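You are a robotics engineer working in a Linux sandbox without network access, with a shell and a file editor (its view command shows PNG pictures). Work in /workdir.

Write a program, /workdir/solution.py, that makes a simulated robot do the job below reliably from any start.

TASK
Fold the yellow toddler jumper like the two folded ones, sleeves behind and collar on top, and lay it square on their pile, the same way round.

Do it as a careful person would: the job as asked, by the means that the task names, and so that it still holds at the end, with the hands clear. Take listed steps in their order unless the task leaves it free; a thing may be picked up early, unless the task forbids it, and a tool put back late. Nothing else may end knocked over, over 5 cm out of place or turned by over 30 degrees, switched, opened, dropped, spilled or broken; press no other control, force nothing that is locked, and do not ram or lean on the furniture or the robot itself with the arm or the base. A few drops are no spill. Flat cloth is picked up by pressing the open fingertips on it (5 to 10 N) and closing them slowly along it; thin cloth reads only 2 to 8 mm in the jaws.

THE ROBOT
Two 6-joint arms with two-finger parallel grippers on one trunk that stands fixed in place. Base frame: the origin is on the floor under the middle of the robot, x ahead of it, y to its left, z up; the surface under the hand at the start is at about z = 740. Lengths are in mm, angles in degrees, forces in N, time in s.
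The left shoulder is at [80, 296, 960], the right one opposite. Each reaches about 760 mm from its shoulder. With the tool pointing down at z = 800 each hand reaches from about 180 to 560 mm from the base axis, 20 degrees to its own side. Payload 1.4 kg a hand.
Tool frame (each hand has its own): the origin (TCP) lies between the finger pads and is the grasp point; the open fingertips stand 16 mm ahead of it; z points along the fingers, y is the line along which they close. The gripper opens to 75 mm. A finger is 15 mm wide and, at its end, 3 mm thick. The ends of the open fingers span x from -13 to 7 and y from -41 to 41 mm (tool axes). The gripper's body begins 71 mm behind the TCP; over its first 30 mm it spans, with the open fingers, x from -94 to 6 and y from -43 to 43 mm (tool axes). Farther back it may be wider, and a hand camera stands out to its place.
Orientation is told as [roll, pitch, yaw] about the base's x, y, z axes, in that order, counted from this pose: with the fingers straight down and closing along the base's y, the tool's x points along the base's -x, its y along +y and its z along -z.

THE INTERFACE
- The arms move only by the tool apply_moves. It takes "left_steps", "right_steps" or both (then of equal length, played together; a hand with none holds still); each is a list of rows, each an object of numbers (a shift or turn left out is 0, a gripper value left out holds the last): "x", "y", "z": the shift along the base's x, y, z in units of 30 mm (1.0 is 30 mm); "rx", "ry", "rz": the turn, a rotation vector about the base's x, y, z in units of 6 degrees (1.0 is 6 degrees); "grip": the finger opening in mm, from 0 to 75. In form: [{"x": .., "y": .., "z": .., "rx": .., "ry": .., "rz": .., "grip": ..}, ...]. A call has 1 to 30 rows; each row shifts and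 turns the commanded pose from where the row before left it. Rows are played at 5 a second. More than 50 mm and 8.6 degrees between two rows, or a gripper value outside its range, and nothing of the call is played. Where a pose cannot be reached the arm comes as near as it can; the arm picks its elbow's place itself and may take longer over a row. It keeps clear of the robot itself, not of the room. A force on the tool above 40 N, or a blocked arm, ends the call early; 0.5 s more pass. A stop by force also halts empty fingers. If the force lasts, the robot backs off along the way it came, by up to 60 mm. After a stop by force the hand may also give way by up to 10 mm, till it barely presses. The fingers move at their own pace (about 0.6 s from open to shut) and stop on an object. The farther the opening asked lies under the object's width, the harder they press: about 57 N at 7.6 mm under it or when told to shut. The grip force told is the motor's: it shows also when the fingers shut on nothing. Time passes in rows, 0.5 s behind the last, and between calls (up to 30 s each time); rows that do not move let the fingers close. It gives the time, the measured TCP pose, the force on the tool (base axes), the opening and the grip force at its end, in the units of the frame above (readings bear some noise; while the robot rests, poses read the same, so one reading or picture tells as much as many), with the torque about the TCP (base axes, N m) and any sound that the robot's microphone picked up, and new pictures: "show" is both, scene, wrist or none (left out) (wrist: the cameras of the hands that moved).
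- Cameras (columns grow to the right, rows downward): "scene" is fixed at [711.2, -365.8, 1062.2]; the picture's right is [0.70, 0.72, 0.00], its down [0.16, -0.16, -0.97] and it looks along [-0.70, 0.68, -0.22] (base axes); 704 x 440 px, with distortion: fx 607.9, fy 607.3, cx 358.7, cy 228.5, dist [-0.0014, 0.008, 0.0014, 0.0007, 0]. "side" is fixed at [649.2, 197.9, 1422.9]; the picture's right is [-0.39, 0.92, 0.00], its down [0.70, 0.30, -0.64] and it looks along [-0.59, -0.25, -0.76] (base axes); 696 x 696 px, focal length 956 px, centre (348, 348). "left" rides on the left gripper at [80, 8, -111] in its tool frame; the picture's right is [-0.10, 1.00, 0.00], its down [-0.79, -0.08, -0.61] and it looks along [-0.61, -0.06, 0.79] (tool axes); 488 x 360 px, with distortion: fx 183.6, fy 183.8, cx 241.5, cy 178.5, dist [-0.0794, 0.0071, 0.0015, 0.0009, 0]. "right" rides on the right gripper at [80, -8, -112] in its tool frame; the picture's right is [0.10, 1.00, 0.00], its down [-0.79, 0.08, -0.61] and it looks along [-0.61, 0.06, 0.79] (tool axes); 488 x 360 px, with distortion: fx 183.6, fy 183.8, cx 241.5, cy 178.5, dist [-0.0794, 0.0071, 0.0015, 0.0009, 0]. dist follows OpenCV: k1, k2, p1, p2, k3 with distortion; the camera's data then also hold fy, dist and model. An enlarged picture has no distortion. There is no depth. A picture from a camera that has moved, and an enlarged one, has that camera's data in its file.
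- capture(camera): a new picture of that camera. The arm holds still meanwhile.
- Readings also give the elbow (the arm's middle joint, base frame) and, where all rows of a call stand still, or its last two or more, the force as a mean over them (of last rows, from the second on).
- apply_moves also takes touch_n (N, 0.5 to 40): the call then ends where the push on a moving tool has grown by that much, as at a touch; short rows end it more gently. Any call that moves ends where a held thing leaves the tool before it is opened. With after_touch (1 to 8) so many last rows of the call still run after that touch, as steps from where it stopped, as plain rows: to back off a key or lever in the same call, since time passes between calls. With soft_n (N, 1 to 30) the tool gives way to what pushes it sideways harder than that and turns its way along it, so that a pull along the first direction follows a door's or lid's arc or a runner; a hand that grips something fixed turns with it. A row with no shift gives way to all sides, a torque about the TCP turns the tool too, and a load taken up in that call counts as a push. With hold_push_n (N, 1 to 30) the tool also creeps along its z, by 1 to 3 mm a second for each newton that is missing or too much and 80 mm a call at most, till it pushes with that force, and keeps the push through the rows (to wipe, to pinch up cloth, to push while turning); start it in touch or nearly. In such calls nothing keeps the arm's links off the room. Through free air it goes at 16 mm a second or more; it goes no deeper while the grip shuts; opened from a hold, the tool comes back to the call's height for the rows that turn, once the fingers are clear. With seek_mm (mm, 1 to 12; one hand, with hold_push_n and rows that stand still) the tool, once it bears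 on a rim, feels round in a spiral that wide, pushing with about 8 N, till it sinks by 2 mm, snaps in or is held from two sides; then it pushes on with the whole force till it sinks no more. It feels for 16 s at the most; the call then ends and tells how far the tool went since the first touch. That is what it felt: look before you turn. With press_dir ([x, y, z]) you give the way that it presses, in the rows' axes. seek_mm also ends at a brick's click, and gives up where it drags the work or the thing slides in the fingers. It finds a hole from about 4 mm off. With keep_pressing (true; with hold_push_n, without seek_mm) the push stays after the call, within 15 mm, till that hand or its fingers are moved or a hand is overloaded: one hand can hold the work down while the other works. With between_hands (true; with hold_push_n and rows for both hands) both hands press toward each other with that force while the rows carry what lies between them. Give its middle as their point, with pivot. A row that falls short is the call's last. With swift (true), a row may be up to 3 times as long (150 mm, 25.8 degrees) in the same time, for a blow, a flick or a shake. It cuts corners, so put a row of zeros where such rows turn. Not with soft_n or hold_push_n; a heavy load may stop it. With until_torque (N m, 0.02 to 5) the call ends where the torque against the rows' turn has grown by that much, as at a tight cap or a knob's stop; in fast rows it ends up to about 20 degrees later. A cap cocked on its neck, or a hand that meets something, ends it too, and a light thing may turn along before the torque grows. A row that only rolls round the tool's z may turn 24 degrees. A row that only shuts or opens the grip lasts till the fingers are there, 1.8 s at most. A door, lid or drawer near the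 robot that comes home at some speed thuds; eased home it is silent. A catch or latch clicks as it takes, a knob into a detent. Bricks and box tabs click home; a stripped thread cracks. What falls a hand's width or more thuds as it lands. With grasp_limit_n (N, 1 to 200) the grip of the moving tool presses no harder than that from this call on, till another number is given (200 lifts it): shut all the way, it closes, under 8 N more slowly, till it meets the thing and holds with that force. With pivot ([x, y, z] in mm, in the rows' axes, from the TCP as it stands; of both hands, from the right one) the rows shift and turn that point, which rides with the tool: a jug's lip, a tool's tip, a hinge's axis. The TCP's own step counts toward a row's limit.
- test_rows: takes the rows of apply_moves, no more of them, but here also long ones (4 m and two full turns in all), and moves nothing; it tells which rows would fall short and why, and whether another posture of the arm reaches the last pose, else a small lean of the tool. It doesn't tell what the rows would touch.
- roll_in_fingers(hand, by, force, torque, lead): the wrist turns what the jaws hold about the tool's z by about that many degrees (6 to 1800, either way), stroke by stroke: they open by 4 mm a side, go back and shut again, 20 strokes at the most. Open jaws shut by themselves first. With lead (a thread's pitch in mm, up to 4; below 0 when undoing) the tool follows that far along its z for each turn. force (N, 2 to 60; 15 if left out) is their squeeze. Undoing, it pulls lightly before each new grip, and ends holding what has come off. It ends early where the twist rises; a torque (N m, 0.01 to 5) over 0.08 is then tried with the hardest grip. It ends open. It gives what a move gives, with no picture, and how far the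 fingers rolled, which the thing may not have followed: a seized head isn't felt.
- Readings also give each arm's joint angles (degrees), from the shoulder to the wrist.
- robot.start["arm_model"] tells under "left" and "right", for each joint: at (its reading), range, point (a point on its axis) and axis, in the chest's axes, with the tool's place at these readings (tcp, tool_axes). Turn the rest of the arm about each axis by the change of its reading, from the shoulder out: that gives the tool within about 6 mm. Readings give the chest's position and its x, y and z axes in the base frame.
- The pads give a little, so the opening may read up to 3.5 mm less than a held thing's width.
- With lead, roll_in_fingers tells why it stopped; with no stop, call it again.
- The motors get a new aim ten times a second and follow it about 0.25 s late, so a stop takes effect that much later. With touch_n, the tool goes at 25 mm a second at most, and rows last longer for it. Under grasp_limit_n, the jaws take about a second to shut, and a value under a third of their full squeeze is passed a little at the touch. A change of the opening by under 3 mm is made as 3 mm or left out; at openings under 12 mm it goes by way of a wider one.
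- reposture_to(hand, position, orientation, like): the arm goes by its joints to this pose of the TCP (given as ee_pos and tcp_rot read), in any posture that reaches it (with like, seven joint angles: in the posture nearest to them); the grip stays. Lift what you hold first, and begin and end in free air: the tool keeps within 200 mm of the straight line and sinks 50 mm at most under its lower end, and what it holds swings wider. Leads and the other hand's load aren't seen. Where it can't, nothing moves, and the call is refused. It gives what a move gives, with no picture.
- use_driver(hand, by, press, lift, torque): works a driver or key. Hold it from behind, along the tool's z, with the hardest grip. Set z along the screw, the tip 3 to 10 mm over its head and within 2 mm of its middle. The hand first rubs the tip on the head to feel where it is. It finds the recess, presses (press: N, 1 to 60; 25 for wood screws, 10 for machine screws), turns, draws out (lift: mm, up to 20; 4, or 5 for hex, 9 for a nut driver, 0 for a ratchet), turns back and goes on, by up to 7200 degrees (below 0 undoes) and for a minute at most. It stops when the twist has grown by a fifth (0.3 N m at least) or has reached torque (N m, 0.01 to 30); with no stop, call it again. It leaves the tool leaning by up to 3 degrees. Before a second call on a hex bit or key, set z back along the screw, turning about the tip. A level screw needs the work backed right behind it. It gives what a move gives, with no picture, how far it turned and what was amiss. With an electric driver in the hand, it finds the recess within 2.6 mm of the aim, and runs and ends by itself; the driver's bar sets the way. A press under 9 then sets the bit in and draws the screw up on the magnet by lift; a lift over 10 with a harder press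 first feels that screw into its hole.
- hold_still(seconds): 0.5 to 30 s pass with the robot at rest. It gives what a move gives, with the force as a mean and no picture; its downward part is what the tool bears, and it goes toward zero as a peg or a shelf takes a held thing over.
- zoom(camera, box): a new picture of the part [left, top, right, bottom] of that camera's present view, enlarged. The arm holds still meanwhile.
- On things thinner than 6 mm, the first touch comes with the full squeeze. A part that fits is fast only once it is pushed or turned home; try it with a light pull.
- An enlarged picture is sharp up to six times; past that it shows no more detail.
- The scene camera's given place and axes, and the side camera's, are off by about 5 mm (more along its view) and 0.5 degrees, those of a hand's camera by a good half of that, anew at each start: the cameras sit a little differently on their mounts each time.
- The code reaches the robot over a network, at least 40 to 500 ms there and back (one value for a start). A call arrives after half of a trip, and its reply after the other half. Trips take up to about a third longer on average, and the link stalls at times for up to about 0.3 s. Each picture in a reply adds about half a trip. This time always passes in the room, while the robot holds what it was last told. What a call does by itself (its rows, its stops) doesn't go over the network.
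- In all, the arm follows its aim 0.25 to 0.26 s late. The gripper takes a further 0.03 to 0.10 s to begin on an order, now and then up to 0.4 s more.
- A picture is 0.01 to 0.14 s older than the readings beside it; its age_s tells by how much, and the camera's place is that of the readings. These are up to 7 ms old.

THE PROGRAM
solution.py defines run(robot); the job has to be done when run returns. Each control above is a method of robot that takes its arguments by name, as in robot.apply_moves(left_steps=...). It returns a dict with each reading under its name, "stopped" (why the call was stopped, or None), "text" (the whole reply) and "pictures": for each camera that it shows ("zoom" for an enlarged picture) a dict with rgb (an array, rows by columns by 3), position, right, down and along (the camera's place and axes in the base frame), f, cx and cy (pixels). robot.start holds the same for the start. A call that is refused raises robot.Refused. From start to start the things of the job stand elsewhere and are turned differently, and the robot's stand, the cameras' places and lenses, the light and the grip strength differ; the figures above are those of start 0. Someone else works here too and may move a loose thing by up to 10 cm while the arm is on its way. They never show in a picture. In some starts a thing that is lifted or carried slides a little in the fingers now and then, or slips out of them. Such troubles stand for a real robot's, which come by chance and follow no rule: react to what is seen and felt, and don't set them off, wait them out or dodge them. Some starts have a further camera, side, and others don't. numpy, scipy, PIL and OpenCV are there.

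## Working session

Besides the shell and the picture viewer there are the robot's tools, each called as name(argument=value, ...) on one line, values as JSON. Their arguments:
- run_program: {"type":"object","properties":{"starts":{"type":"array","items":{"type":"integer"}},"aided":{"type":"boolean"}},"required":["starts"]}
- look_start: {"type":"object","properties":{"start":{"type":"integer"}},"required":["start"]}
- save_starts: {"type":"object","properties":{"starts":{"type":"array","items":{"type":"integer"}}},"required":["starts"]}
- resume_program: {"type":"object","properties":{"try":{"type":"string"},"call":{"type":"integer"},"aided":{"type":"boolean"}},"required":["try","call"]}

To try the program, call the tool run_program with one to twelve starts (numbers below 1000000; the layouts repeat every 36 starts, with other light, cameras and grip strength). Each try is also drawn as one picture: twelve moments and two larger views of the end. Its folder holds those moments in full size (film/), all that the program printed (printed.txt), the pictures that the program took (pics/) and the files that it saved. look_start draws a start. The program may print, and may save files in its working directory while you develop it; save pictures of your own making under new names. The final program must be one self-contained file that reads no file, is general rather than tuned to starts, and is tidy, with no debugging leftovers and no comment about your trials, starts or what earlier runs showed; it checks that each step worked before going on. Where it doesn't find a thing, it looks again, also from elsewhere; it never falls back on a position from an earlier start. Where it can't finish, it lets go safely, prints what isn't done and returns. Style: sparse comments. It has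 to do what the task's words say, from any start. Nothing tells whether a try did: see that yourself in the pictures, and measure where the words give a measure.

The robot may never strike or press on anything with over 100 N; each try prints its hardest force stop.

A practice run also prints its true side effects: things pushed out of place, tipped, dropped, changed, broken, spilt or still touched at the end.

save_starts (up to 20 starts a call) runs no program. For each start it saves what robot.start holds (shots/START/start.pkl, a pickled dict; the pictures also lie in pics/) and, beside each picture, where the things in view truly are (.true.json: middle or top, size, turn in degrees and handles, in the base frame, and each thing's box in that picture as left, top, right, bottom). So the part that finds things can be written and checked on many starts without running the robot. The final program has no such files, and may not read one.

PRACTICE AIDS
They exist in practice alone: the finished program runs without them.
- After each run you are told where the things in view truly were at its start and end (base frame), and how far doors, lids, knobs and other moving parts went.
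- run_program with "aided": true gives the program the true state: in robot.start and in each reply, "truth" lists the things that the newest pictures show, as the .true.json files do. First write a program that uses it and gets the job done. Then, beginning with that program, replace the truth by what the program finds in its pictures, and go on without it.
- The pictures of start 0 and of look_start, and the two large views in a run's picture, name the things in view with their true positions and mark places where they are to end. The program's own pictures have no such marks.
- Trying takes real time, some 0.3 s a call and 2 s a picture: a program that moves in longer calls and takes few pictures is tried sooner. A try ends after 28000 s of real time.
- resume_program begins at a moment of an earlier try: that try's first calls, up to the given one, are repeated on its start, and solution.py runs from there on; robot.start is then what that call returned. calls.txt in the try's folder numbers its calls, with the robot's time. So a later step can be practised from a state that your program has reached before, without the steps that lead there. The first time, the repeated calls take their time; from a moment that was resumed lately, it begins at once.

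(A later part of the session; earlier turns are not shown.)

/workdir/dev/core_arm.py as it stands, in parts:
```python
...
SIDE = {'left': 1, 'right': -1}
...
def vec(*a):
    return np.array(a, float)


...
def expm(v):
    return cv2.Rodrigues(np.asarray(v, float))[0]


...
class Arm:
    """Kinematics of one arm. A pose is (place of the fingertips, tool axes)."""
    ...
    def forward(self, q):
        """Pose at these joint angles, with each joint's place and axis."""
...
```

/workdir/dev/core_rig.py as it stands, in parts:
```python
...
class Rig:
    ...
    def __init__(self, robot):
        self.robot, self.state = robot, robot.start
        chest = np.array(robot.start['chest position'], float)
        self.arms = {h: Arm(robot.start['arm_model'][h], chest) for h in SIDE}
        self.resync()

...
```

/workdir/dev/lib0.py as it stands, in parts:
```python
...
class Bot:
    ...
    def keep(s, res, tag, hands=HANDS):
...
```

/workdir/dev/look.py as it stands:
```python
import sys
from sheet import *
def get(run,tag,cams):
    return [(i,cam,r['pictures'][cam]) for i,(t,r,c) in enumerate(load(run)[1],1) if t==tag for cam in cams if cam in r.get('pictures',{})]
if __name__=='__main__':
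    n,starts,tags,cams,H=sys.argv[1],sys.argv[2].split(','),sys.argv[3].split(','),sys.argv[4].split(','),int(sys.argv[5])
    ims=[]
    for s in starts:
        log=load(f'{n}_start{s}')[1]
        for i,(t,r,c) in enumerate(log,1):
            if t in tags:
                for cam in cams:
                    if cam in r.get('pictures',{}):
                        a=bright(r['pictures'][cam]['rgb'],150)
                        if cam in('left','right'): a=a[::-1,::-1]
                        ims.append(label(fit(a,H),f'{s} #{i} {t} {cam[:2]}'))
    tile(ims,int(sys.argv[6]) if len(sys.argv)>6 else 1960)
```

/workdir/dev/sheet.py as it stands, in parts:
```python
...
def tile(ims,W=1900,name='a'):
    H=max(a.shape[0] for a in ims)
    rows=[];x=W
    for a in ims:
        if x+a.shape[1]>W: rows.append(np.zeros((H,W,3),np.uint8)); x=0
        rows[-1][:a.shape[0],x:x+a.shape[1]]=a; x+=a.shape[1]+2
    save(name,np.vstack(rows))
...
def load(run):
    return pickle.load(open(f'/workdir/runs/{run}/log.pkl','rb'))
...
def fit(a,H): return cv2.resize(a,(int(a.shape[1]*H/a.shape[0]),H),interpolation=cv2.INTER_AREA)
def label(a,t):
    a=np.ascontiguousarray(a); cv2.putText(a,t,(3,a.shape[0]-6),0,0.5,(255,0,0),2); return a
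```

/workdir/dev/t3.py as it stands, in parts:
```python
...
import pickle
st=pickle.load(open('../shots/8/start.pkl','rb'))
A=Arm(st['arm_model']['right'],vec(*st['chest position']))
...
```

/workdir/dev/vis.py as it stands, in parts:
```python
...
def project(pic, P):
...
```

View /workdir/v/m.png

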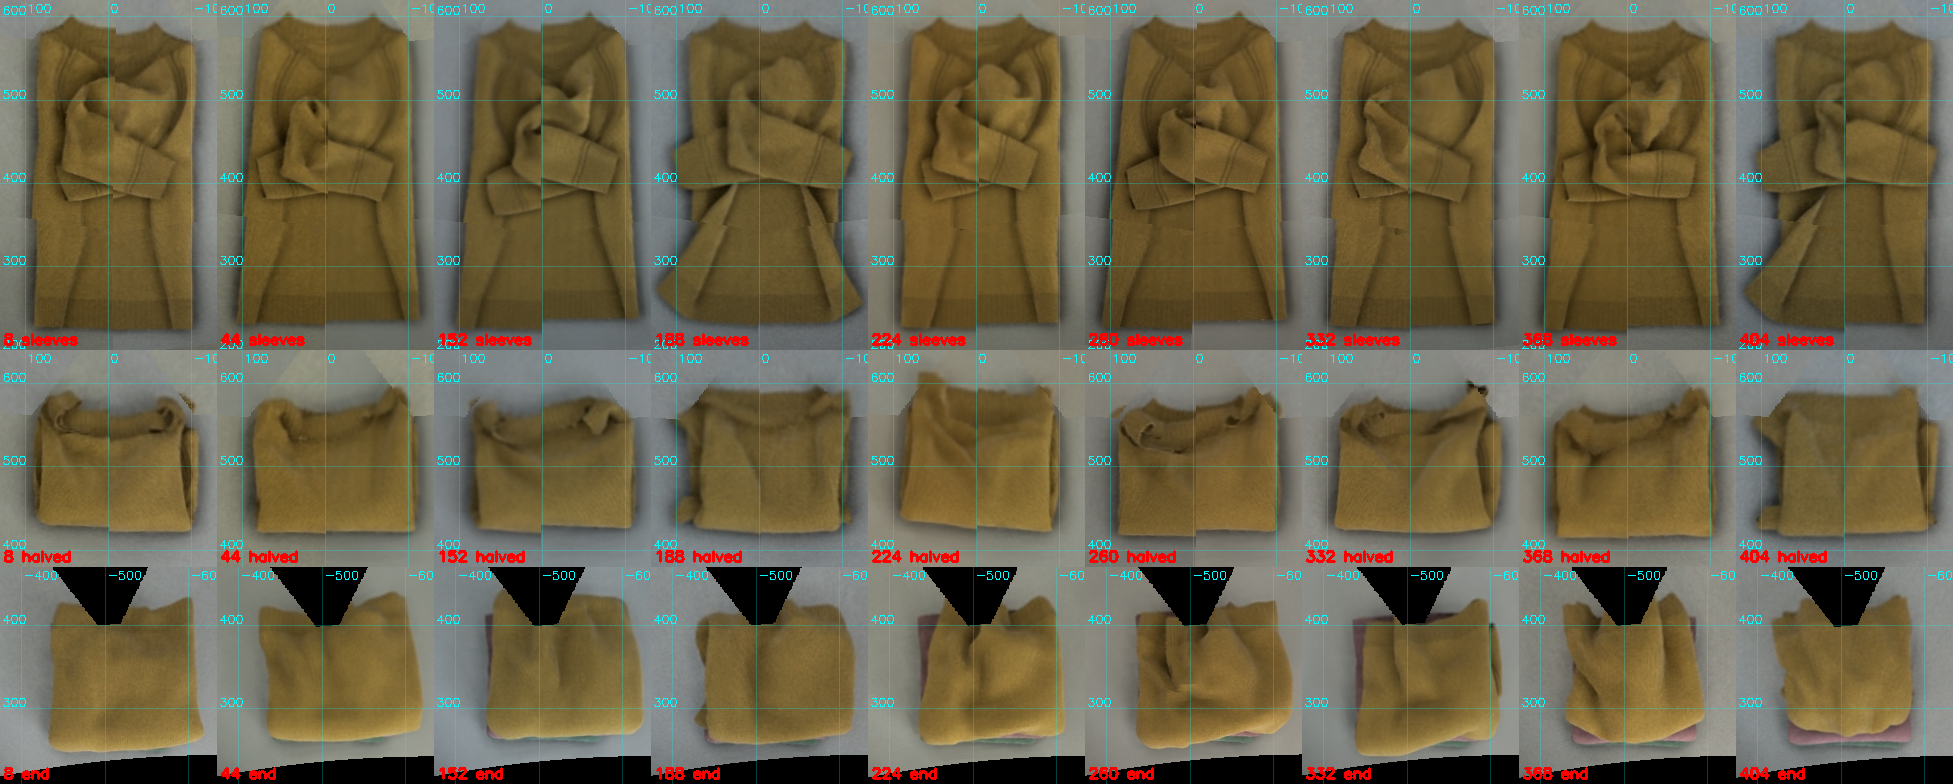

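View /workdir/v/a.png

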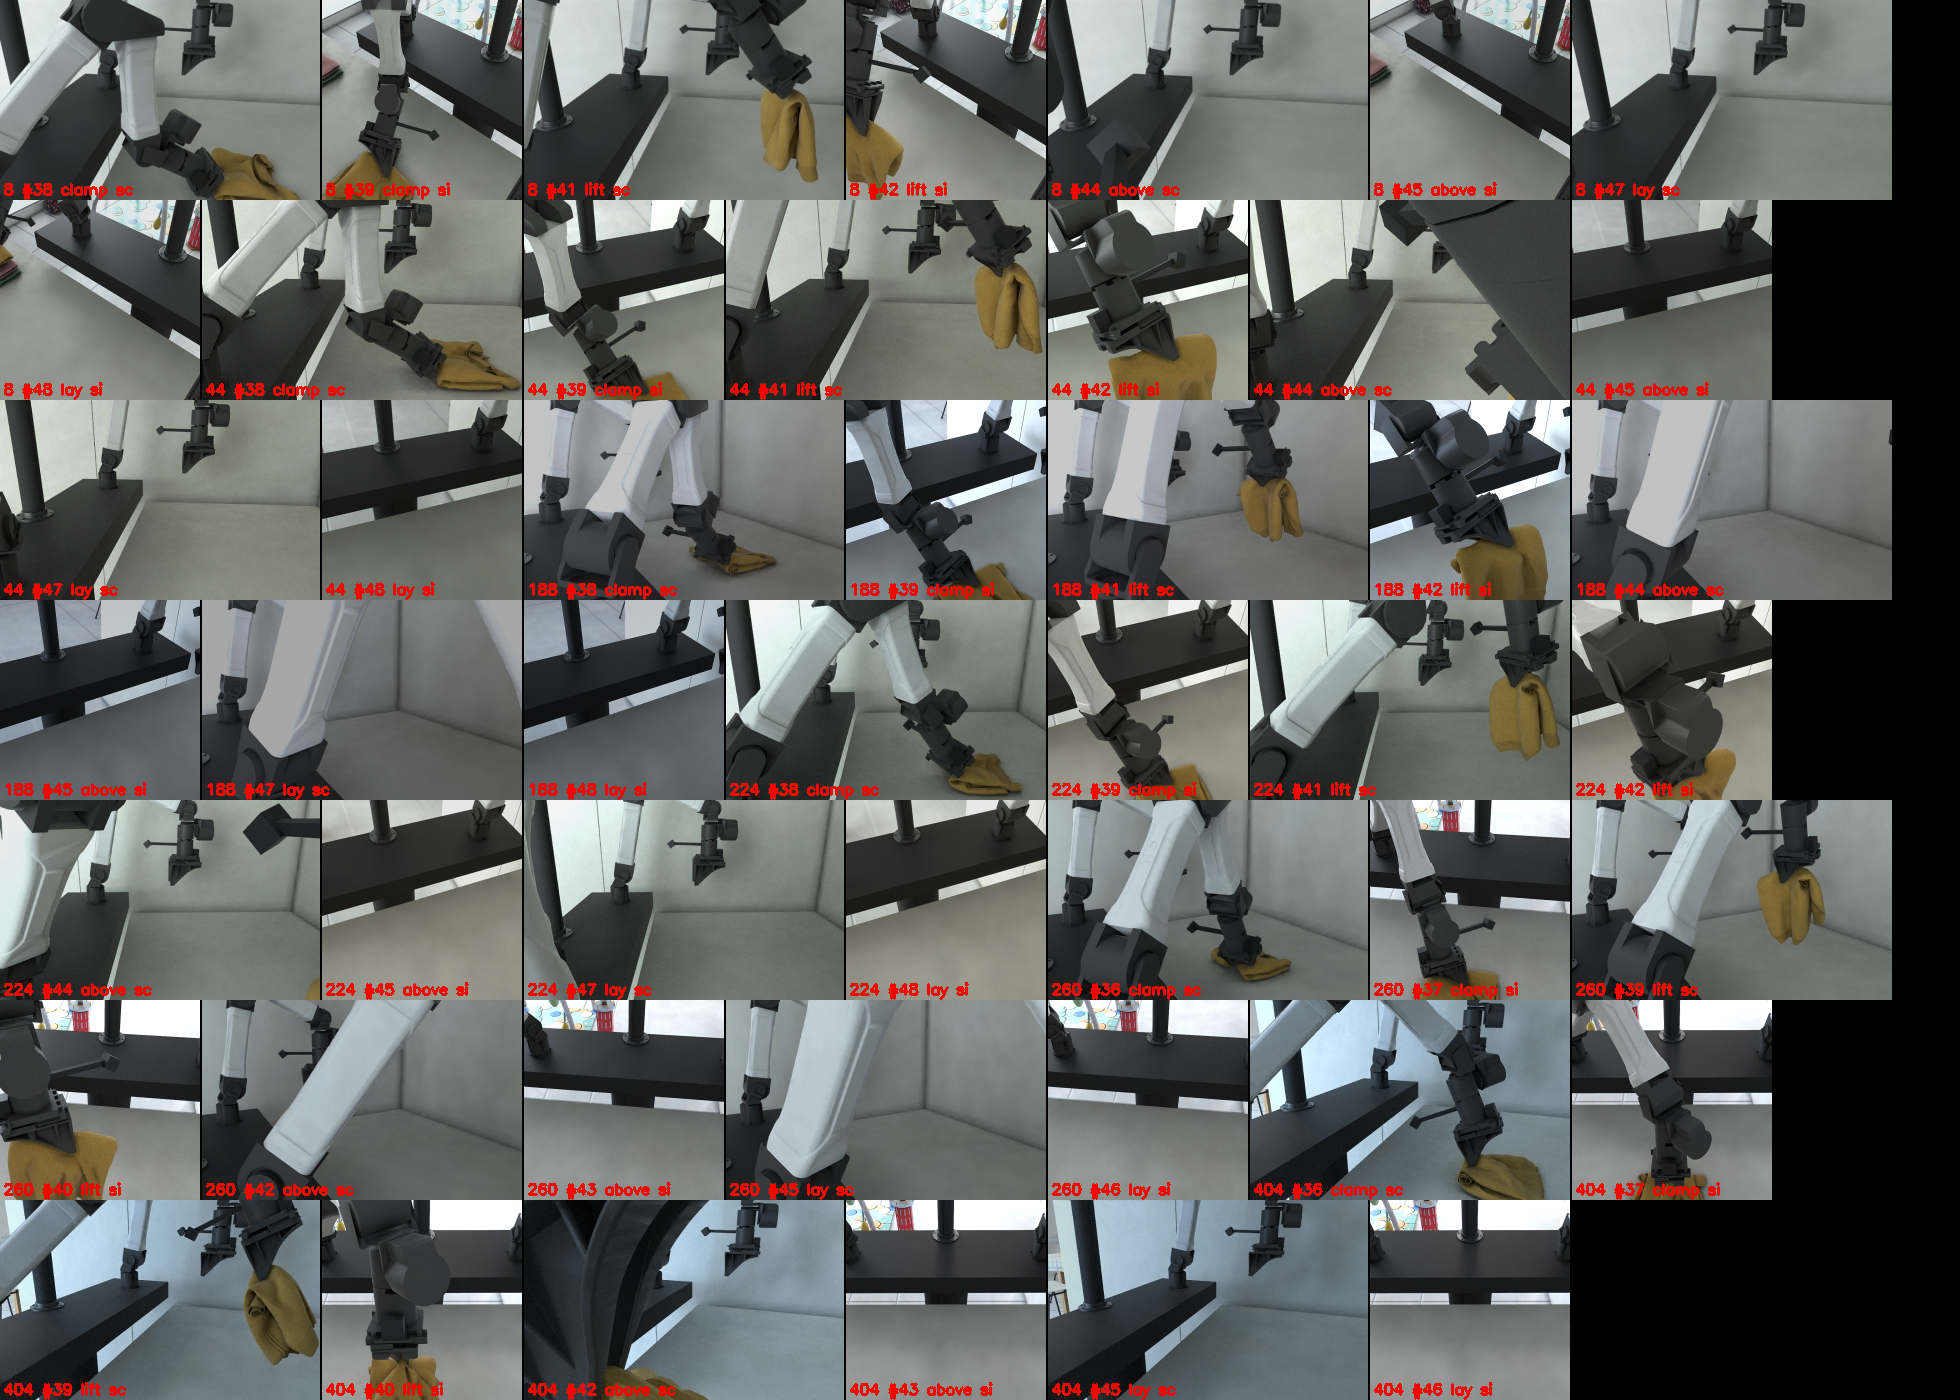

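```bash
cd /workdir/runs; for s in 116 296 152 8 44 188 224; do echo == $s; grep -A2 "^#2[1-4] " 011_start$s/log.txt | grep -v "^--" | sed 's/err \[[^]]*\]//' | cut -c1-120; done; grep -A1 "^#3[1-4] " 011_start80/log.txt | cut -c1-170;  grep -A1 "^#3[1-7] " 011_start44/log.txt | cut -c1-170
```

```text
== 116
#21 half apply_moves t=49.1 real 446 
    l 10 tip [293.3 111.6 859.6] [0.0, -24.8, -69.3]  F [1.3, 0.1, -0.4] w 35.8 0.0
    r 10 tip [ 294.9 -111.1  860.3] [0.1, -24.8, 69.3]  F [1.8, 1.5, -0.7] w 35.8 0.1
#22 half apply_moves t=50.5 real 447 
    l 3 tip [255.8  59.9 772.3] [0.3, -33.2, -87.8]  F [-0.3, -0.3, 0.8] w 35.8 0.0
    r 3 tip [254.4 -61.1 774.1] [-0.4, -33.2, 87.8]  F [0.0, -0.1, 0.8] w 35.8 0.1
#23 half apply_moves t=52.6 real 464 
    l 6 tip [256.3  61.  750.3] [0.5, -33.2, -87.9]  F [-0.8, 1.3, 11.9] w 35.8 0.1
    r 6 tip [254.4 -60.3 749.6] [-0.4, -32.9, 87.8]  F [-0.3, -1.6, 12.4] w 35.8 0.1
#24 half apply_moves t=57.2 real 542 stopped in row 7 (right hand): the held thing left the tool; the commanded pose is 
    l 10 tip [259.   53.5 754.2] [1.2, -34.9, -88.9]  F [1.0, 1.0, -0.2] w 4.8 4.1
    r 10 tip [259.8 -53.5 753.5] [-1.6, -34.6, 88.8]  F [0.7, 0.5, 0.3] w 5.1 7.1
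== 296
#21 half apply_moves t=37.8 real 367 
    l 10 tip [293.6 111.2 857.7] [-0.2, -24.8, -69.5]  F [1.4, 0.1, 1.2] w 35.9 0.2
    r 10 tip [ 293.6 -110.5  859.5] [0.2, -24.6, 69.6]  F [1.1, 0.3, -0.1] w 35.9 0.1
#22 half apply_moves t=39.2 real 371 
    l 3 tip [255.1  59.9 771.7] [0.1, -33.1, -87.5]  F [0.2, 0.1, 1.1] w 35.9 0.1
    r 3 tip [253.1 -61.2 774.4] [-0.2, -33.0, 87.7]  F [-1.4, -0.5, -0.2] w 35.9 0.1
#23 half apply_moves t=41.0 real 395 
    l 6 tip [255.5  58.5 750.2] [1.0, -33.3, -88.5]  F [-0.8, 1.1, 12.5] w 35.9 0.0
    r 6 tip [252.7 -59.6 749.6] [-0.2, -33.1, 88.4]  F [-1.0, -0.5, 9.1] w 35.9 0.0
#24 half apply_moves t=53.1 real 665 stopped in row 5 (right hand): the held thing left the tool; the commanded pose is 
    l 10 tip [262.6  53.8 752.7] [2.4, -34.4, -89.5]  F [0.7, 0.3, 0.4] w 13.7 0.0
    r 10 tip [257.6 -53.5 753. ] [-1.3, -34.8, 88.8]  F [0.6, 0.7, -0.3] w 14.4 0.1
== 152
#21 half apply_moves t=46.1 real 412 
    l 10 tip [294.1 110.1 859.6] [-0.1, -24.6, -69.6]  F [1.1, -1.2, -0.5] w 36.0 0.1
    r 10 tip [ 292.  -108.3  858.9] [0.1, -24.9, 69.7]  F [-0.1, 0.1, 0.5] w 36.0 0.0
#22 half apply_moves t=47.6 real 414 
    l 3 tip [254.8  59.7 776.5] [0.3, -32.8, -87.7]  F [0.3, 0.2, 0.7] w 36.0 0.1
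    r 3 tip [256.3 -58.2 775. ] [-0.1, -32.9, 87.5]  F [0.9, 0.0, 0.3] w 36.0 0.1
#23 half apply_moves t=49.7 real 433 
    l 6 tip [254.8  61.1 749.8] [0.3, -32.9, -88.0]  F [-1.3, 1.8, 11.0] w 36.0 0.0
    r 6 tip [251.9 -63.1 748.4] [0.1, -32.4, 87.8]  F [-1.2, -1.9, 12.0] w 36.0 0.1
#24 half apply_moves t=59.7 real 559 
    l 10 tip [258.2  58.4 749.5] [1.4, -33.4, -88.8]  F [0.4, -0.3, 8.5] w 0.0 42.4
    r 10 tip [253.  -61.1 748.3] [-0.2, -32.7, 88.0]  F [-0.4, -0.7, 9.7] w 4.6 5.8
== 8
#21 half apply_moves t=50.3 real 494 
    l 10 tip [293.6 111.5 860.1] [-0.4, -24.8, -69.2]  F [0.1, 0.7, 1.3] w 36.0 0.0
    r 10 tip [ 295.4 -111.4  857.3] [-0.2, -24.9, 69.6]  F [1.6, 0.5, -0.1] w 36.0 0.1
#22 half apply_moves t=51.6 real 495 
    l 3 tip [256.4  59.8 774. ] [0.4, -33.2, -87.5]  F [-0.4, 0.4, 0.0] w 36.0 0.0
    r 3 tip [256.2 -59.5 775.1] [-0.4, -33.3, 87.6]  F [0.2, 0.5, 1.2] w 36.0 0.0
#23 half apply_moves t=53.6 real 518 
    l 6 tip [255.9  60.1 750. ] [0.5, -33.1, -87.9]  F [-0.3, 2.7, 12.2] w 36.0 0.1
    r 6 tip [255.5 -61.5 749.5] [-0.4, -32.8, 87.9]  F [-1.3, -1.5, 9.8] w 36.0 0.2
#24 half apply_moves t=61.5 real 634 
    l 10 tip [256.8  58.9 750.3] [0.5, -33.4, -87.9]  F [0.8, 0.3, 10.7] w 5.0 10.3
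    r 10 tip [256.2 -59.7 749.5] [-0.5, -33.1, 88.2]  F [-0.6, -1.9, 10.0] w 3.2 54.6
== 44
#21 half apply_moves t=44.5 real 467 
    l 10 tip [294.2 110.  859.3] [0.0, -24.6, -69.5]  F [-0.5, -0.3, -0.1] w 36.0 0.0
    r 10 tip [ 293.8 -110.   860.3] [0.0, -25.0, 69.4]  F [0.9, 1.1, -0.3] w 36.0 0.0
#22 half apply_moves t=45.7 real 468 
    l 3 tip [255.1  60.1 774.6] [0.2, -33.1, -87.7]  F [0.3, 0.6, 1.1] w 36.0 0.0
    r 3 tip [254.9 -59.9 775.8] [-0.4, -32.8, 87.8]  F [1.3, -0.6, 0.6] w 36.0 0.1
#23 half apply_moves t=47.4 real 487 
    l 6 tip [254.8  60.7 749.5] [0.4, -32.9, -88.1]  F [-2.1, 1.7, 12.0] w 35.9 0.1
    r 6 tip [252.1 -61.5 748.3] [-0.1, -32.6, 88.0]  F [0.2, -0.1, 7.7] w 36.0 0.0
#24 half apply_moves t=56.7 real 615 
    l 10 tip [258.7  58.1 749.5] [1.4, -33.2, -88.8]  F [0.2, 0.4, 8.7] w 1.6 54.8
    r 10 tip [253.  -60.6 748.1] [0.0, -32.9, 87.8]  F [-1.4, -0.2, 9.0] w 2.8 54.9
== 188
#21 half apply_moves t=48.0 real 458 
    l 10 tip [294.6 110.5 858.2] [0.0, -24.5, -69.4]  F [1.4, 0.8, 0.0] w 36.0 0.0
    r 10 tip [ 294.  -110.2  858.6] [0.2, -24.6, 69.4]  F [1.3, -0.5, 0.5] w 36.0 0.0
#22 half apply_moves t=49.4 real 459 
    l 3 tip [256.8  60.3 773.1] [0.5, -33.2, -87.8]  F [-0.6, 0.0, 0.9] w 36.0 0.0
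    r 3 tip [256.7 -57.7 773.4] [-0.3, -33.1, 87.4]  F [0.6, -1.0, 1.1] w 36.0 0.0
#23 half apply_moves t=51.4 real 480 
    l 6 tip [255.6  60.3 750.8] [0.8, -32.9, -88.1]  F [-0.4, 1.5, 10.7] w 36.0 0.1
    r 6 tip [254.4 -61.8 748.4] [-0.1, -32.5, 87.7]  F [0.0, -0.9, 8.4] w 36.0 0.0
#24 half apply_moves t=60.0 real 638 
    l 10 tip [260.5  58.4 750.1] [2.0, -33.1, -88.7]  F [-0.2, 1.3, 10.0] w 4.5 17.4
    r 10 tip [255.6 -60.2 748.3] [-0.6, -33.0, 87.9]  F [-1.1, -0.4, 8.5] w 3.0 54.9
== 224
#21 half apply_moves t=53.0 real 527 
    l 10 tip [294.8 112.3 858.5] [-0.4, -24.6, -69.3]  F [1.0, -0.1, 0.4] w 36.0 0.1
    r 10 tip [ 296.5 -110.4  861.6] [0.0, -24.8, 69.6]  F [1.3, 0.5, 0.5] w 36.0 0.0
#22 half apply_moves t=54.5 real 528 
    l 3 tip [258.8  59.6 773.5] [0.3, -33.2, -87.6]  F [-0.5, 1.0, 1.2] w 36.0 0.1
    r 3 tip [255.  -58.6 777.7] [0.0, -33.1, 87.6]  F [0.7, -0.5, 0.6] w 36.0 0.2
#23 half apply_moves t=56.5 real 547 
    l 6 tip [256.3  60.3 750.4] [0.5, -32.8, -88.0]  F [0.1, 1.1, 9.7] w 36.0 0.0
    r 6 tip [253.9 -59.3 749.6] [-0.4, -32.9, 88.3]  F [0.9, -1.1, 9.6] w 36.0 0.0
#24 half apply_moves t=64.6 real 666 
    l 10 tip [258.2  58.2 750.3] [1.2, -33.3, -88.4]  F [0.3, 0.9, 9.3] w 3.8 55.3
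    r 10 tip [255.8 -58.7 749.7] [-0.5, -33.4, 88.3]  F [0.1, -1.6, 10.1] w 4.5 13.5
#31 carry apply_moves t=78.0 real 808 
    r 3 tip [431.9  10.9 794.5] [45.3, 0.3, -70.0] err [3.  1.9 3. ] F [0.2, -0.9, 0.6] w 75.0 0.0
#32 carry apply_moves t=80.0 real 810 
    r 5 tip [427.5   8.6 771.2] [45.0, 0.1, -69.8] err [18.5 16.  32.8] F [-2.3, -1.7, 6.6] w 74.8 0.1
#33 carry apply_moves t=81.3 real 812 
    r 2 tip [428.5  10.  772.4] [45.0, -0.1, -69.9] err [-1.5  0.9 -2.8] F [-2.1, -2.6, 5.5] w 75.0 0.1
#34 carry apply_moves t=83.2 real 815 stopped in row 6 (right hand): the force on the tool passed its limit at 40 N (the readings are from after the stop); the commanded 
    r 7 tip [438.6  10.6 771.4] [42.4, 0.2, -68.3] err [-32.3   1.6  -1.8] F [-0.5, -0.2, 0.9] w 75.0 0.0
#31 carry apply_moves t=71.8 real 760 
    r 2 tip [423.5   7.2 794.5] [55.0, 0.2, -70.4] err [ 0.3 -0.2 -1.2] F [-1.2, 0.4, 1.2] w 75.0 0.1
#32 carry apply_moves t=73.6 real 761 
    r 5 tip [420.4   6.6 776.1] [55.3, 0.2, -70.0] err [15.9 15.1 37. ] F [-6.1, -4.0, 11.7] w 74.5 0.0
#33 carry apply_moves t=74.5 real 762 
    r 2 tip [423.8   5.9 779.2] [55.2, 0.2, -70.4] err [-0.4 -1.4 -0.8] F [1.2, -0.4, -2.2] w 75.0 0.0
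#34 carry apply_moves t=76.9 real 783 
    r 9 tip [474.6   8.1 779.9] [55.1, 0.2, -70.0] err [-2.6  0.7  2. ] F [-0.1, -1.0, -0.3] w 75.0 0.1
#35 in capture t=None real 786 
#36 in capture t=None real 788 
#37  apply_moves t=79.4 real 833 
    r 9 tip [464.4   3.4 762.5] [56.8, 0.7, -70.3] err [ 6.4  3.4 11.3] F [1.1, -0.1, 1.7] w 11.3 55.1
```

```bash
cd /workdir/runs; for s in 8 44 80 116 152 188 224 260; do grep -A2 "close t" 009_start$s/log.txt | sed 's/.*F \[/[/' | tr '\n' ' ' | cut -c1-150; echo; done; cd ../dev; python3 - <<'E'
from sheet import *
log=load('011_start152')[1]
print(log[23][1]['text'])
for s in (8,44,152,188,224,260,332,368,404):
    log=load(f'011_start{s}')[1]
    print(s,[(round(log[i][1]['clock']-log[i-1][1]['clock'],1),log[i][1][h+'_grip_width'],log[i][1][h+'_grasp_force'],log[i+2][1][h+'_grip_width'],log[i+2][1][h+'_grasp_force']) for i,h in ((3,'left'),(11,'right'))])
E
```

```text
#15 close t=29.6 real 123  [-1.4, 1.0, 7.0] w 2.9 55.0 [-1.4, -1.5, 6.5] w 2.5 54.9 

#15 close t=25.3 real 128  [-0.9, 0.6, 7.9] w 3.7 14.3 [-0.7, -1.1, 7.4] w 2.2 14.9 

#15 close t=33.7 real 138  [-1.6, -0.2, 5.4] w 2.5 54.9 [-0.7, 0.2, 5.6] w 2.0 54.3 

#15 close t=35.0 real 130  [-0.9, -0.3, 7.1] w 2.9 52.5 [-0.8, -0.4, 7.8] w 2.6 55.0 

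#15 close t=36.9 real 144  [-2.3, 0.0, 7.0] w 2.2 55.1 [-0.6, -0.4, 7.7] w 1.9 55.2 

#15 close t=34.6 real 140  [-0.5, 1.0, 7.7] w 2.0 54.9 [0.3, 0.5, 7.4] w 2.0 55.3 

#3 close t=7.0 real 126  [0.1, 0.8, 7.0] w 1.8 55.7 [-0.5, -0.8, 7.0] w 1.8 55.6 

#3 close t=6.2 real 92  [-2.4, 2.6, 7.9] w 2.8 53.6 [-0.6, 0.3, 7.2] w 1.8 54.5 

clock: 59.7
left_ee_pos: [257.6, 69.7, 761.2]
left_tcp_rot: [1.4, -33.4, -88.8]
left_ft_force: [0.4, -0.3, 8.5]
left_wrist_torque: [-0.03, -0.03, 0.01]
left_grip_width: 0.0
left_grasp_force: 42.4
left_joint angles: [42.4, 18.6, 0.0, 145.6, -9.6, 67.5, -40.9]
left_elbow: [137.1, 230.0, 1210.0]
right_ee_pos: [252.6, -72.3, 760.1]
right_tcp_rot: [-0.2, -32.7, 88.0]
right_ft_force: [-0.4, -0.7, 9.7]
right_wrist_torque: [0.0, 0.0, -0.01]
right_grip_width: 4.6
right_grasp_force: 5.8
right_joint angles: [42.6, 18.4, 0.0, 145.8, -8.6, 67.6, -40.4]
right_elbow: [136.1, -229.9, 1211.0]
left joints allow a turn about the tool's z of: [20.0, -40.0]
right joints allow a turn about the tool's z of: [40.0, -20.0]
chest position: [-0.1, 0.0, 960.0]
chest axes: [[1.0, 0.0, 0.0001], [0.0, 1.0, 0.0], [-0.0001, 0.0, 1.0]]
8 [(8.4, 3.6, 9.3, 3.6, 8.9), (8.2, 3.6, 7.6, 3.6, 8.0)]
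44 [(4.5, 2.6, 55.2, 2.6, 55.1), (9.5, 2.5, 54.9, 2.5, 54.8)]
152 [(4.7, 2.6, 54.9, 2.6, 55.5), (3.4, 2.2, 54.9, 1.9, 54.5)]
188 [(8.5, 2.5, 55.0, 2.5, 54.9), (4.0, 2.5, 54.9, 2.5, 54.9)]
224 [(8.3, 2.4, 55.1, 2.4, 55.2), (8.6, 3.5, 11.5, 3.5, 11.4)]
260 [(4.5, 2.5, 55.4, 2.5, 55.4), (3.6, 2.1, 55.1, 2.1, 55.3)]
332 [(4.3, 2.4, 55.2, 2.4, 54.7), (7.7, 3.1, 22.1, 3.1, 22.0)]
368 [(7.6, 2.9, 22.5, 2.9, 22.3), (8.4, 2.2, 21.0, 2.2, 20.9)]
404 [(3.8, 2.4, 54.7, 2.4, 55.0), (17.0, 3.6, 5.4, 2.4, 55.0)]
```

```bash
cd /workdir/dev
cat > calib3.py <<'E'
import pickle, numpy as np, cv2, sys
from scipy.spatial import cKDTree
from scipy import ndimage as ndi
from core_arm import *
from sheet import load
import calib2
from vis import ortho, save
views=pickle.load(open('views.pkl','rb'))
if isinstance(views,tuple): views=views[0]
print(type(views),len(views),views[0].keys())
E
python3 calib3.py; sed -n 60,90p calib2.py
```

```text
<class 'list'> 156 dict_keys(['s', 'h', 'k', 'p', 'R', 'rays', 'q', 'tcp', 'Rt', 'd', 'rms'])
        num=np.zeros_like(sdf);den=np.zeros_like(sdf)
        for v in views:
            def res(d):
                g,t=ground(*pose(v,d),v['rays']); return np.r_[S(g)*183/t,d[:3]/10,d[3:]/3]
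            o=least_squares(res,v['d'],loss='soft_l1',f_scale=0.5); v['d']=o.x; v['rms']=np.median(np.abs(o.fun[:-6]))
            g,t=ground(*pose(v,v['d']),v['rays']); e=S(g); k=(np.abs(e)<8)
            i=np.round(xr[1]-g[k,0]).astype(int).clip(0,549);j=np.round(yr[1]-g[k,1]).astype(int).clip(0,899)
            np.add.at(num,(i,j),e[k]/t[k]**2);np.add.at(den,(i,j),1/t[k]**2)
        c=cv2.GaussianBlur(num,(0,0),3)/(cv2.GaussianBlur(den,(0,0),3)+1e-9); T=(sdf-c)<0
        sdf=np.where(np.abs(sdf)<5,sdf-c,(ndi.distance_transform_edt(~T)-ndi.distance_transform_edt(T))).astype(np.float32)
        print(it,np.median([v['rms'] for v in views]))
    for v in views: v.pop('pic')
    pickle.dump((views,sdf),open('views.pkl','wb'))
    np.set_printoptions(precision=1,suppress=True,linewidth=150)
    for s in [8,44,116]:
      for h in ('left','right'):
        for v in views:
            if v['s']==s and v['h']==h and v['k'] in (0,1,2,4,5,6,7,8,9,11,12): print(s,h[0],v['k'],np.degrees(v['q']).round(),v['d'],'%.2f'%v['rms'])
    c=max(cv2.findContours((sdf<0).astype(np.uint8),cv2.RETR_EXTERNAL,cv2.CHAIN_APPROX_NONE)[0],key=len)
    print([(int(xr[1]-p[1]),int(yr[1]-p[0])) for p in cv2.approxPolyDP(c,2,True)[:,0]])
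```

```bash
cd /workdir/dev; cat > calib3.py <<'E'
import pickle, numpy as np, cv2, sys
from scipy.spatial import cKDTree
from core_arm import *
np.set_printoptions(precision=2,suppress=True,linewidth=170)
views,sdf=pickle.load(open('views.pkl','rb'))
st=pickle.load(open('../shots/8/start.pkl','rb'))
arms={h:Arm(st['arm_model'][h],vec(0,0,960)) for h in SIDE}
c=max(cv2.findContours((sdf<0).astype(np.uint8),cv2.RETR_EXTERNAL,cv2.CHAIN_APPROX_NONE)[0],key=len)[:,0]
P=np.c_[700-c[:,1],450-c[:,0]].astype(float)
half=P[P[:,1]>=0]; i=np.argmax(np.linalg.norm(np.diff(np.vstack([half,half[:1]]),axis=0),axis=1)); half=np.roll(half,-i-1,0)
key=cv2.approxPolyDP(half.astype(np.float32)[:,None],1.6,False)[:,0].astype(float)
T=[key[0]]
for a,b in zip(key,key[1:]):
    n=int(np.ceil(np.linalg.norm(b-a)/40)); T+=[a+(b-a)*k/n for k in range(1,n+1)]
T=np.array(T); T[0,1]=T[-1,1]=0
def levers(A,q):
    tip,R,pts,ax=A.forward(q); w=tip+R@A.wrist
    m=[(0.9,(pts[1]+pts[2])/2,1),(1.1,(pts[2]+pts[3])/2,2),(0.4,(pts[3]+w)/2,3),(0.35,w+30*R[:,2],4),(0.55,w+85*R[:,2]+5*R[:,0],5)]
    return np.array([sum(ax[j]@np.cross(c-pts[j],-9.81*mm*Z) for mm,c,k in m if k>=j) for j in range(6)])/1000
S=sorted({v['s'] for v in views})
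NG=int(sys.argv[1]) if len(sys.argv)>1 else 0
G=12; N=G+len(S)*24+2*len(T)
def design(v):
    A=arms[v['h']]; tip,R,pts,ax=A.forward(v['q']); tau=levers(A,v['q'])
    J=np.vstack([np.cross(ax,v['p']-pts).T*np.pi/180,ax.T])
    D=np.zeros((6,N)); D[:,:6]=J*tau; D[:,6:12]=J*np.tanh(tau/0.05)
    o=G+S.index(v['s'])*24+(12 if v['h']=='right' else 0)
    D[:,o:o+6]=J; D[:3,o+6:o+9]=R; D[3:,o+9:o+12]=R; v['tau']=tau; v['J']=J
    return D
for v in views: v['D']=design(v)
prior=np.r_[[2]*12,np.tile(np.r_[[0.7]*6,[2]*3,[0.35]*3],2*len(S)),[1e3]*(2*len(T))]
th=np.zeros(N); oT=N-2*len(T)
SV=np.r_[[0.5]*3,[0.15]*3]
for v in views: v['e']=np.zeros(6)
for it in range(9):
    TT=T+th[oT:].reshape(-1,2); u=np.linspace(0,1,21)[:-1]
    seg=np.repeat(np.arange(len(T)-1),20); uu=np.tile(u,len(T)-1); dense=TT[seg]*(1-uu[:,None])+TT[seg+1]*uu[:,None]
    tg=np.diff(TT,axis=0); nr=np.c_[tg[:,1],-tg[:,0]]/np.linalg.norm(tg,axis=1)[:,None]; tree=cKDTree(dense)
    H=np.diag(1/prior**2); g=th/prior**2; rs=[]; keep=[]
    H[oT:,oT:]+=np.eye(2*len(T))*0.05
    for v in views:
        d=v['D']@th+v['e']; p=v['p']+d[:3]; R=expm(np.radians(d[3:]))@v['R']
        r=v['rays']@R.T; ok=r[:,2]<-0.2; r=r[ok]; t=(742-p[2])/r[:,2]; w3=t[:,None]*r; q=(p+w3)[:,:2]
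        sg=np.sign(q[:,1]); qq=q*np.c_[np.ones(len(q)),sg]; _,k=tree.query(qq); n=nr[seg[k]]; e=((qq-dense[k])*n).sum(1)
        n3=np.c_[n[:,0],n[:,1]*sg,np.zeros(len(n))]; n3[:,2]=-(n3[:,:2]*r[:,:2]).sum(1)/r[:,2]
        Jc=np.c_[n3,np.cross(w3,n3)*np.pi/180]
        sig=np.hypot(0.35*t/183*np.linalg.norm(n3,axis=1),1.2*n3[:,2]); w=1/(sig**2*8)/(1+(e/(sig*max(1.5,12/(it+1)**1.5)))**2)
        JT=np.zeros((len(e),2*len(T))); ii=np.arange(len(e))
        for a in (0,1): JT[ii,2*seg[k]+a]=-n[:,a]*(1-uu[k]); JT[ii,2*seg[k]+2+a]=-n[:,a]*uu[k]
        Jf=Jc@v['D']; Jf[:,oT:]=JT
        Hee=Jc.T@(w[:,None]*Jc)+np.diag(1/SV**2); Hef=Jc.T@(w[:,None]*Jf); ge=Jc.T@(w*e)+v['e']/SV**2
        K=np.linalg.solve(Hee,np.c_[Hef,ge])
        H+=Jf.T@(w[:,None]*Jf)-Hef.T@K[:,:-1]; g+=Jf.T@(w*e)-Hef.T@K[:,-1]; keep.append(K); rs.append(np.median(np.abs(e)))
    for idx,val,sd in ((2*int(np.argmax([T[0,0],T[-1,0]]))*(len(T)-1),596.5,0.5),):
        H[oT+idx,oT+idx]+=1/sd**2; g[oT+idx]+=(TT.ravel()[idx]-val)/sd**2
    for idx in (1,2*len(T)-1): H[oT+idx,oT+idx]+=100; g[oT+idx]+=100*TT.ravel()[idx]
    dth=-np.linalg.solve(H,g); th+=dth
    for v,K in zip(views,keep): v['e']=v['e']-K[:,-1]-K[:,:-1]@dth
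    print(it,np.median(rs).round(2),np.percentile(rs,90).round(2),np.std([v['e'] for v in views],0))
sd=np.sqrt(np.diag(np.linalg.inv(H)))
print('flex',th[:6],sd[:6]);print('play',th[6:12],sd[6:12]); print('tau',np.mean([v['tau'] for v in views[::2]],0),np.std([v['tau'] for v in views[::2]],0))
print(th[G:oT].reshape(-1,12))
print((T+th[oT:].reshape(-1,2)).round(0).astype(int).tolist())
pickle.dump((T+th[oT:].reshape(-1,2),th,views),open('cal3.pkl','wb'))
E
python3 calib3.py
```

```text
0 5.63 10.51 [1.31 1.51 2.32 0.39 0.6  0.31]
1 1.62 7.04 [0.64 0.78 1.33 0.26 0.28 0.19]
2 0.89 3.98 [0.34 0.52 0.71 0.17 0.15 0.14]
3 0.63 3.24 [0.26 0.4  0.43 0.13 0.11 0.11]
4 0.54 2.75 [0.25 0.39 0.36 0.13 0.1  0.11]
5 0.5 2.35 [0.24 0.39 0.33 0.12 0.1  0.1 ]
6 0.49 2.08 [0.24 0.39 0.32 0.12 0.09 0.11]
7 0.47 1.89 [0.23 0.39 0.3  0.12 0.09 0.11]
8 0.47 1.96 [0.23 0.39 0.29 0.12 0.09 0.11]
flex [ 0.    0.02  0.37  0.3  -3.18 -0.04] [2.   0.01 0.08 0.12 1.58 2.  ]
play [ 0.   -1.01 -0.19  0.13  0.41 -0.74] [2.   0.25 0.42 0.03 0.13 1.92]
tau [ 0.    8.23  4.61  0.12 -0.   -0.  ] [0.   1.28 0.17 0.2  0.04 0.  ]
[[ 0.02  0.64 -0.15  0.18 -1.01  1.02 -4.7   0.54  3.51 -0.09 -0.16 -0.31]
 [ 0.07  0.05  0.19 -0.25 -1.41  0.26 -4.3  -0.59  5.12 -0.14 -0.8   0.12]
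 [ 0.06  0.63 -0.67  0.72 -0.96  1.02 -0.51  1.    0.73  0.3  -0.21 -0.32]
 [-0.05  0.2  -0.36  0.27 -1.43  0.38  4.36  0.08 -0.07 -0.05 -0.43  0.07]
 [ 0.01  0.42 -0.38  0.56 -0.89  1.01 -3.32  1.9   1.38  0.06 -0.55 -0.39]
 [-0.04  0.27 -0.38  0.24 -1.45  0.26  2.57  0.75 -0.94 -0.09 -0.36  0.  ]
 [ 0.01  0.08 -0.01  0.27 -0.97  0.91 -3.02  2.98  2.5   0.09 -0.62 -0.44]
 [-0.07  0.28  0.02 -0.16 -1.41  0.26 -0.22 -3.29  5.57  0.03 -0.39  0.29]
 [-0.11 -0.67  0.39  0.31 -1.21  0.83 -0.53  4.09  4.49  0.04 -0.9  -0.48]
 [ 0.02 -0.48  0.25  0.09 -1.47  0.22  6.71 -1.13  2.06 -0.07 -0.6   0.11]
 [ 0.03 -1.24  0.96  0.12 -0.82  1.11 -0.65  0.38  2.19  0.01 -0.45 -0.3 ]
 [-0.03 -0.31  0.11  0.08 -1.48  0.54  3.15 -2.38  0.53 -0.18 -0.96  0.28]]
[[596, 0], [562, 4], [587, 4], [585, 19], [472, 67], [588, 2], [588, 15], [590, 11], [586, 24], [592, 12], [588, 26], [597, 22], [562, 50], [592, 36], [589, 23], [602, 62], [591, 44], [592, 53], [580, 68], [593, 41], [547, 78], [583, 73], [584, 64], [573, 94], [553, 142], [565, 117], [556, 117], [540, 132], [575, 140], [496, 105], [562, 144], [554, 143], [543, 166], [527, 195], [511, 217], [511, 217], [487, 247], [505, 227], [496, 234], [488, 246], [469, 264], [490, 240], [485, 248], [479, 252], [464, 269], [429, 302], [395, 334], [379, 349], [348, 377], [332, 374], [344, 379], [310, 351], [311, 344], [312, 345], [316, 335], [320, 328], [326, 317], [341, 295], [338, 295], [340, 295], [343, 292], [353, 277], [353, 276], [358, 270], [358, 269], [361, 265], [364, 259], [364, 259], [365, 258], [368, 254], [369, 252], [378, 238], [379, 237], [384, 229], [384, 229], [388, 223], [392, 217], [391, 219], [407, 194], [435, 150], [412, 150], [401, 151], [406, 150], [396, 150], [403, 151], [394, 150], [400, 133], [393, 150], [371, 150], [369, 150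], [352, 150], [344, 149], [306, 142], [305, 142], [288, 139], [263, 135], [230, 132], [226, 129], [225, 120], [225, 93], [225, 62], [225, 32], [225, 0]]
```

```bash
cd /workdir/dev; python3 - <<'E'
s=open('calib3.py').read()
a=s.index("c=max(cv2.findContours"); b=s.index("T=[key[0]]")
s=s[:a]+"key=np.array([(596,0),(597,25),(602,50),(590,64),(573,130),(548,165),(488,247),(429,302),(345,383),(311,352),(341,295),(435,151),(352,150),(263,135),(226,131),(225,0)],float)\n"+s[b:]
s=s.replace("H[oT:,oT:]+=np.eye(2*len(T))*0.05","H[oT:,oT:]+=np.eye(2*len(T))*0.05\n    tn=np.gradient(T,axis=0); tn/=np.linalg.norm(tn,axis=1)[:,None]\n    for j in range(len(T)):\n        B=np.outer(tn[j],tn[j])/9; sl=slice(oT+2*j,oT+2*j+2); H[sl,sl]+=B; g[sl]+=B@th[sl]").replace("range(9)","range(11)")
open('calib3.py','w').write(s)
E
python3 calib3.py | tail -19
```

```text
8 0.5 6.47 [0.24 0.41 0.32 0.14 0.1  0.1 ]
9 0.51 5.9 [0.24 0.41 0.31 0.13 0.1  0.1 ]
10 0.5 6.09 [0.24 0.41 0.31 0.13 0.09 0.1 ]
flex [ 0.   -0.01  0.34  0.36 -4.17 -0.02] [2.   0.01 0.09 0.12 1.6  2.  ]
play [ 0.   -0.56 -0.56  0.1   0.51 -0.4 ] [2.   0.25 0.43 0.03 0.14 1.93]
tau [ 0.    8.23  4.61  0.12 -0.   -0.  ] [0.   1.28 0.17 0.2  0.04 0.  ]
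[[-0.06  0.69 -0.18  0.29 -0.95  0.94 -4.65  0.77  3.17 -0.08 -0.17 -0.31]
 [-0.04  0.04  0.2  -0.15 -1.39  0.18 -4.15 -0.68  4.93 -0.11 -0.82  0.1 ]
 [-0.01  0.7  -0.76  0.89 -0.9   0.95 -0.38  1.31  0.56  0.31 -0.23 -0.32]
 [-0.12  0.29 -0.47  0.43 -1.34  0.32  4.5  -0.24 -0.38 -0.09 -0.44  0.08]
 [-0.1   0.46 -0.39  0.66 -0.85  0.92 -3.11  2.02  1.04  0.05 -0.59 -0.37]
 [-0.11  0.33 -0.42  0.36 -1.38  0.19  2.64  0.43 -1.34 -0.11 -0.37  0.  ]
 [-0.08  0.02  0.02  0.38 -0.94  0.85 -2.57  3.26  2.59  0.08 -0.71 -0.44]
 [-0.14  0.38 -0.11  0.04 -1.33  0.2  -0.21 -3.67  5.4  -0.02 -0.39  0.3 ]
 [-0.18 -0.7   0.42  0.41 -1.18  0.81 -0.57  4.53  4.42  0.02 -0.92 -0.5 ]
 [-0.04 -0.54  0.3   0.16 -1.38  0.16  6.91 -1.5   2.02 -0.11 -0.62  0.12]
 [-0.08 -1.23  0.99  0.2  -0.79  1.11 -0.83  0.58  1.7  -0.04 -0.42 -0.32]
 [-0.15 -0.51  0.33  0.03 -1.46  0.46  3.09 -2.53  0.34 -0.18 -0.89  0.27]]
[[594, 0], [588, 37], [605, 36], [587, 64], [575, 96], [557, 141], [558, 141], [547, 165], [530, 194], [509, 224], [492, 244], [469, 266], [450, 285], [431, 304], [402, 330], [374, 356], [346, 380], [329, 366], [311, 351], [325, 324], [343, 296], [362, 267], [381, 239], [399, 210], [418, 180], [437, 150], [407, 150], [380, 150], [351, 151], [323, 145], [292, 140], [265, 135], [228, 132], [227, 98], [227, 65], [227, 33], [227, 0]]
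```

```bash
cd /workdir/dev; python3 - <<'E'
from sheet import *
ims=[]
for s in range(36):
    st=pickle.load(open(f'../shots/{s}/start.pkl','rb'))
    ims.append(label(fit(st['pictures']['right']['rgb'][::-1,::-1],160),str(s)))
tile(ims,1980)
np.set_printoptions(precision=2,suppress=True,linewidth=170)
for s in (8,44,80,116,152,188,224,260,296,332,368,404):
    r=[r for t,r,c in load(f'010_start{s}')[1] if t in('sleeves','flipped') and 'right' in r.get('pictures',{})][0]
    pic=r['pictures']['right']; a=cv2.blur(pic['rgb'].astype(np.float32),(5,5))
    def at(P): u=project(pic,np.array(P,float)).astype(int); return a[u[1],u[0]]
    t=at([350,-290,740]); print(s,t,at([300,0,745])/t,at([300,-450,791])/t,a[200,240]/t,a[280,240]/t)
E
```

```text
8 [161.76 167.28 166.44] [0.53 0.41 0.2 ] [0.88 0.66 0.68] [0.21 0.22 0.23] [0.33 0.33 0.34]
44 [117.56 121.72 114.24] [0.7  0.55 0.27] [0.86 0.64 0.67] [0.21 0.21 0.22] [0.22 0.22 0.22]
80 [121.44 116.88 111.4 ] [0.5  0.38 0.17] [0.9  0.69 0.7 ] [0.21 0.21 0.23] [0.25 0.25 0.26]
116 [113.76 113.56 111.08] [0.71 0.56 0.27] [0.98 0.73 0.75] [0.42 0.42 0.43] [0.3  0.31 0.33]
152 [113.96 122.6  126.68] [0.58 0.45 0.21] [0.88 0.66 0.68] [0.22 0.22 0.24] [0.31 0.31 0.33]
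188 [119.96 125.36 127.16] [0.74 0.59 0.3 ] [0.81 0.61 0.64] [0.41 0.42 0.44] [0.31 0.31 0.33]
224 [142.52 144.04 134.84] [0.72 0.57 0.28] [0.84 0.63 0.65] [0.4  0.4  0.41] [0.44 0.44 0.46]
260 [131.28 129.32 122.28] [0.67 0.52 0.25] [0.92 0.7  0.73] [0.28 0.28 0.29] [0.39 0.39 0.4 ]
296 [139.68 145.96 149.52] [0.73 0.58 0.3 ] [0.87 0.66 0.68] [0.23 0.24 0.25] [0.37 0.38 0.4 ]
332 [147.6  151.52 147.6 ] [0.71 0.57 0.29] [0.9  0.67 0.7 ] [0.33 0.34 0.35] [0.38 0.39 0.4 ]
368 [127.88 129.84 123.08] [0.71 0.57 0.29] [0.87 0.65 0.67] [0.32 0.32 0.32] [0.24 0.24 0.25]
404 [132.24 137.64 136.84] [0.68 0.53 0.27] [0.86 0.65 0.66] [0.37 0.37 0.39] [0.25 0.25 0.26]
```

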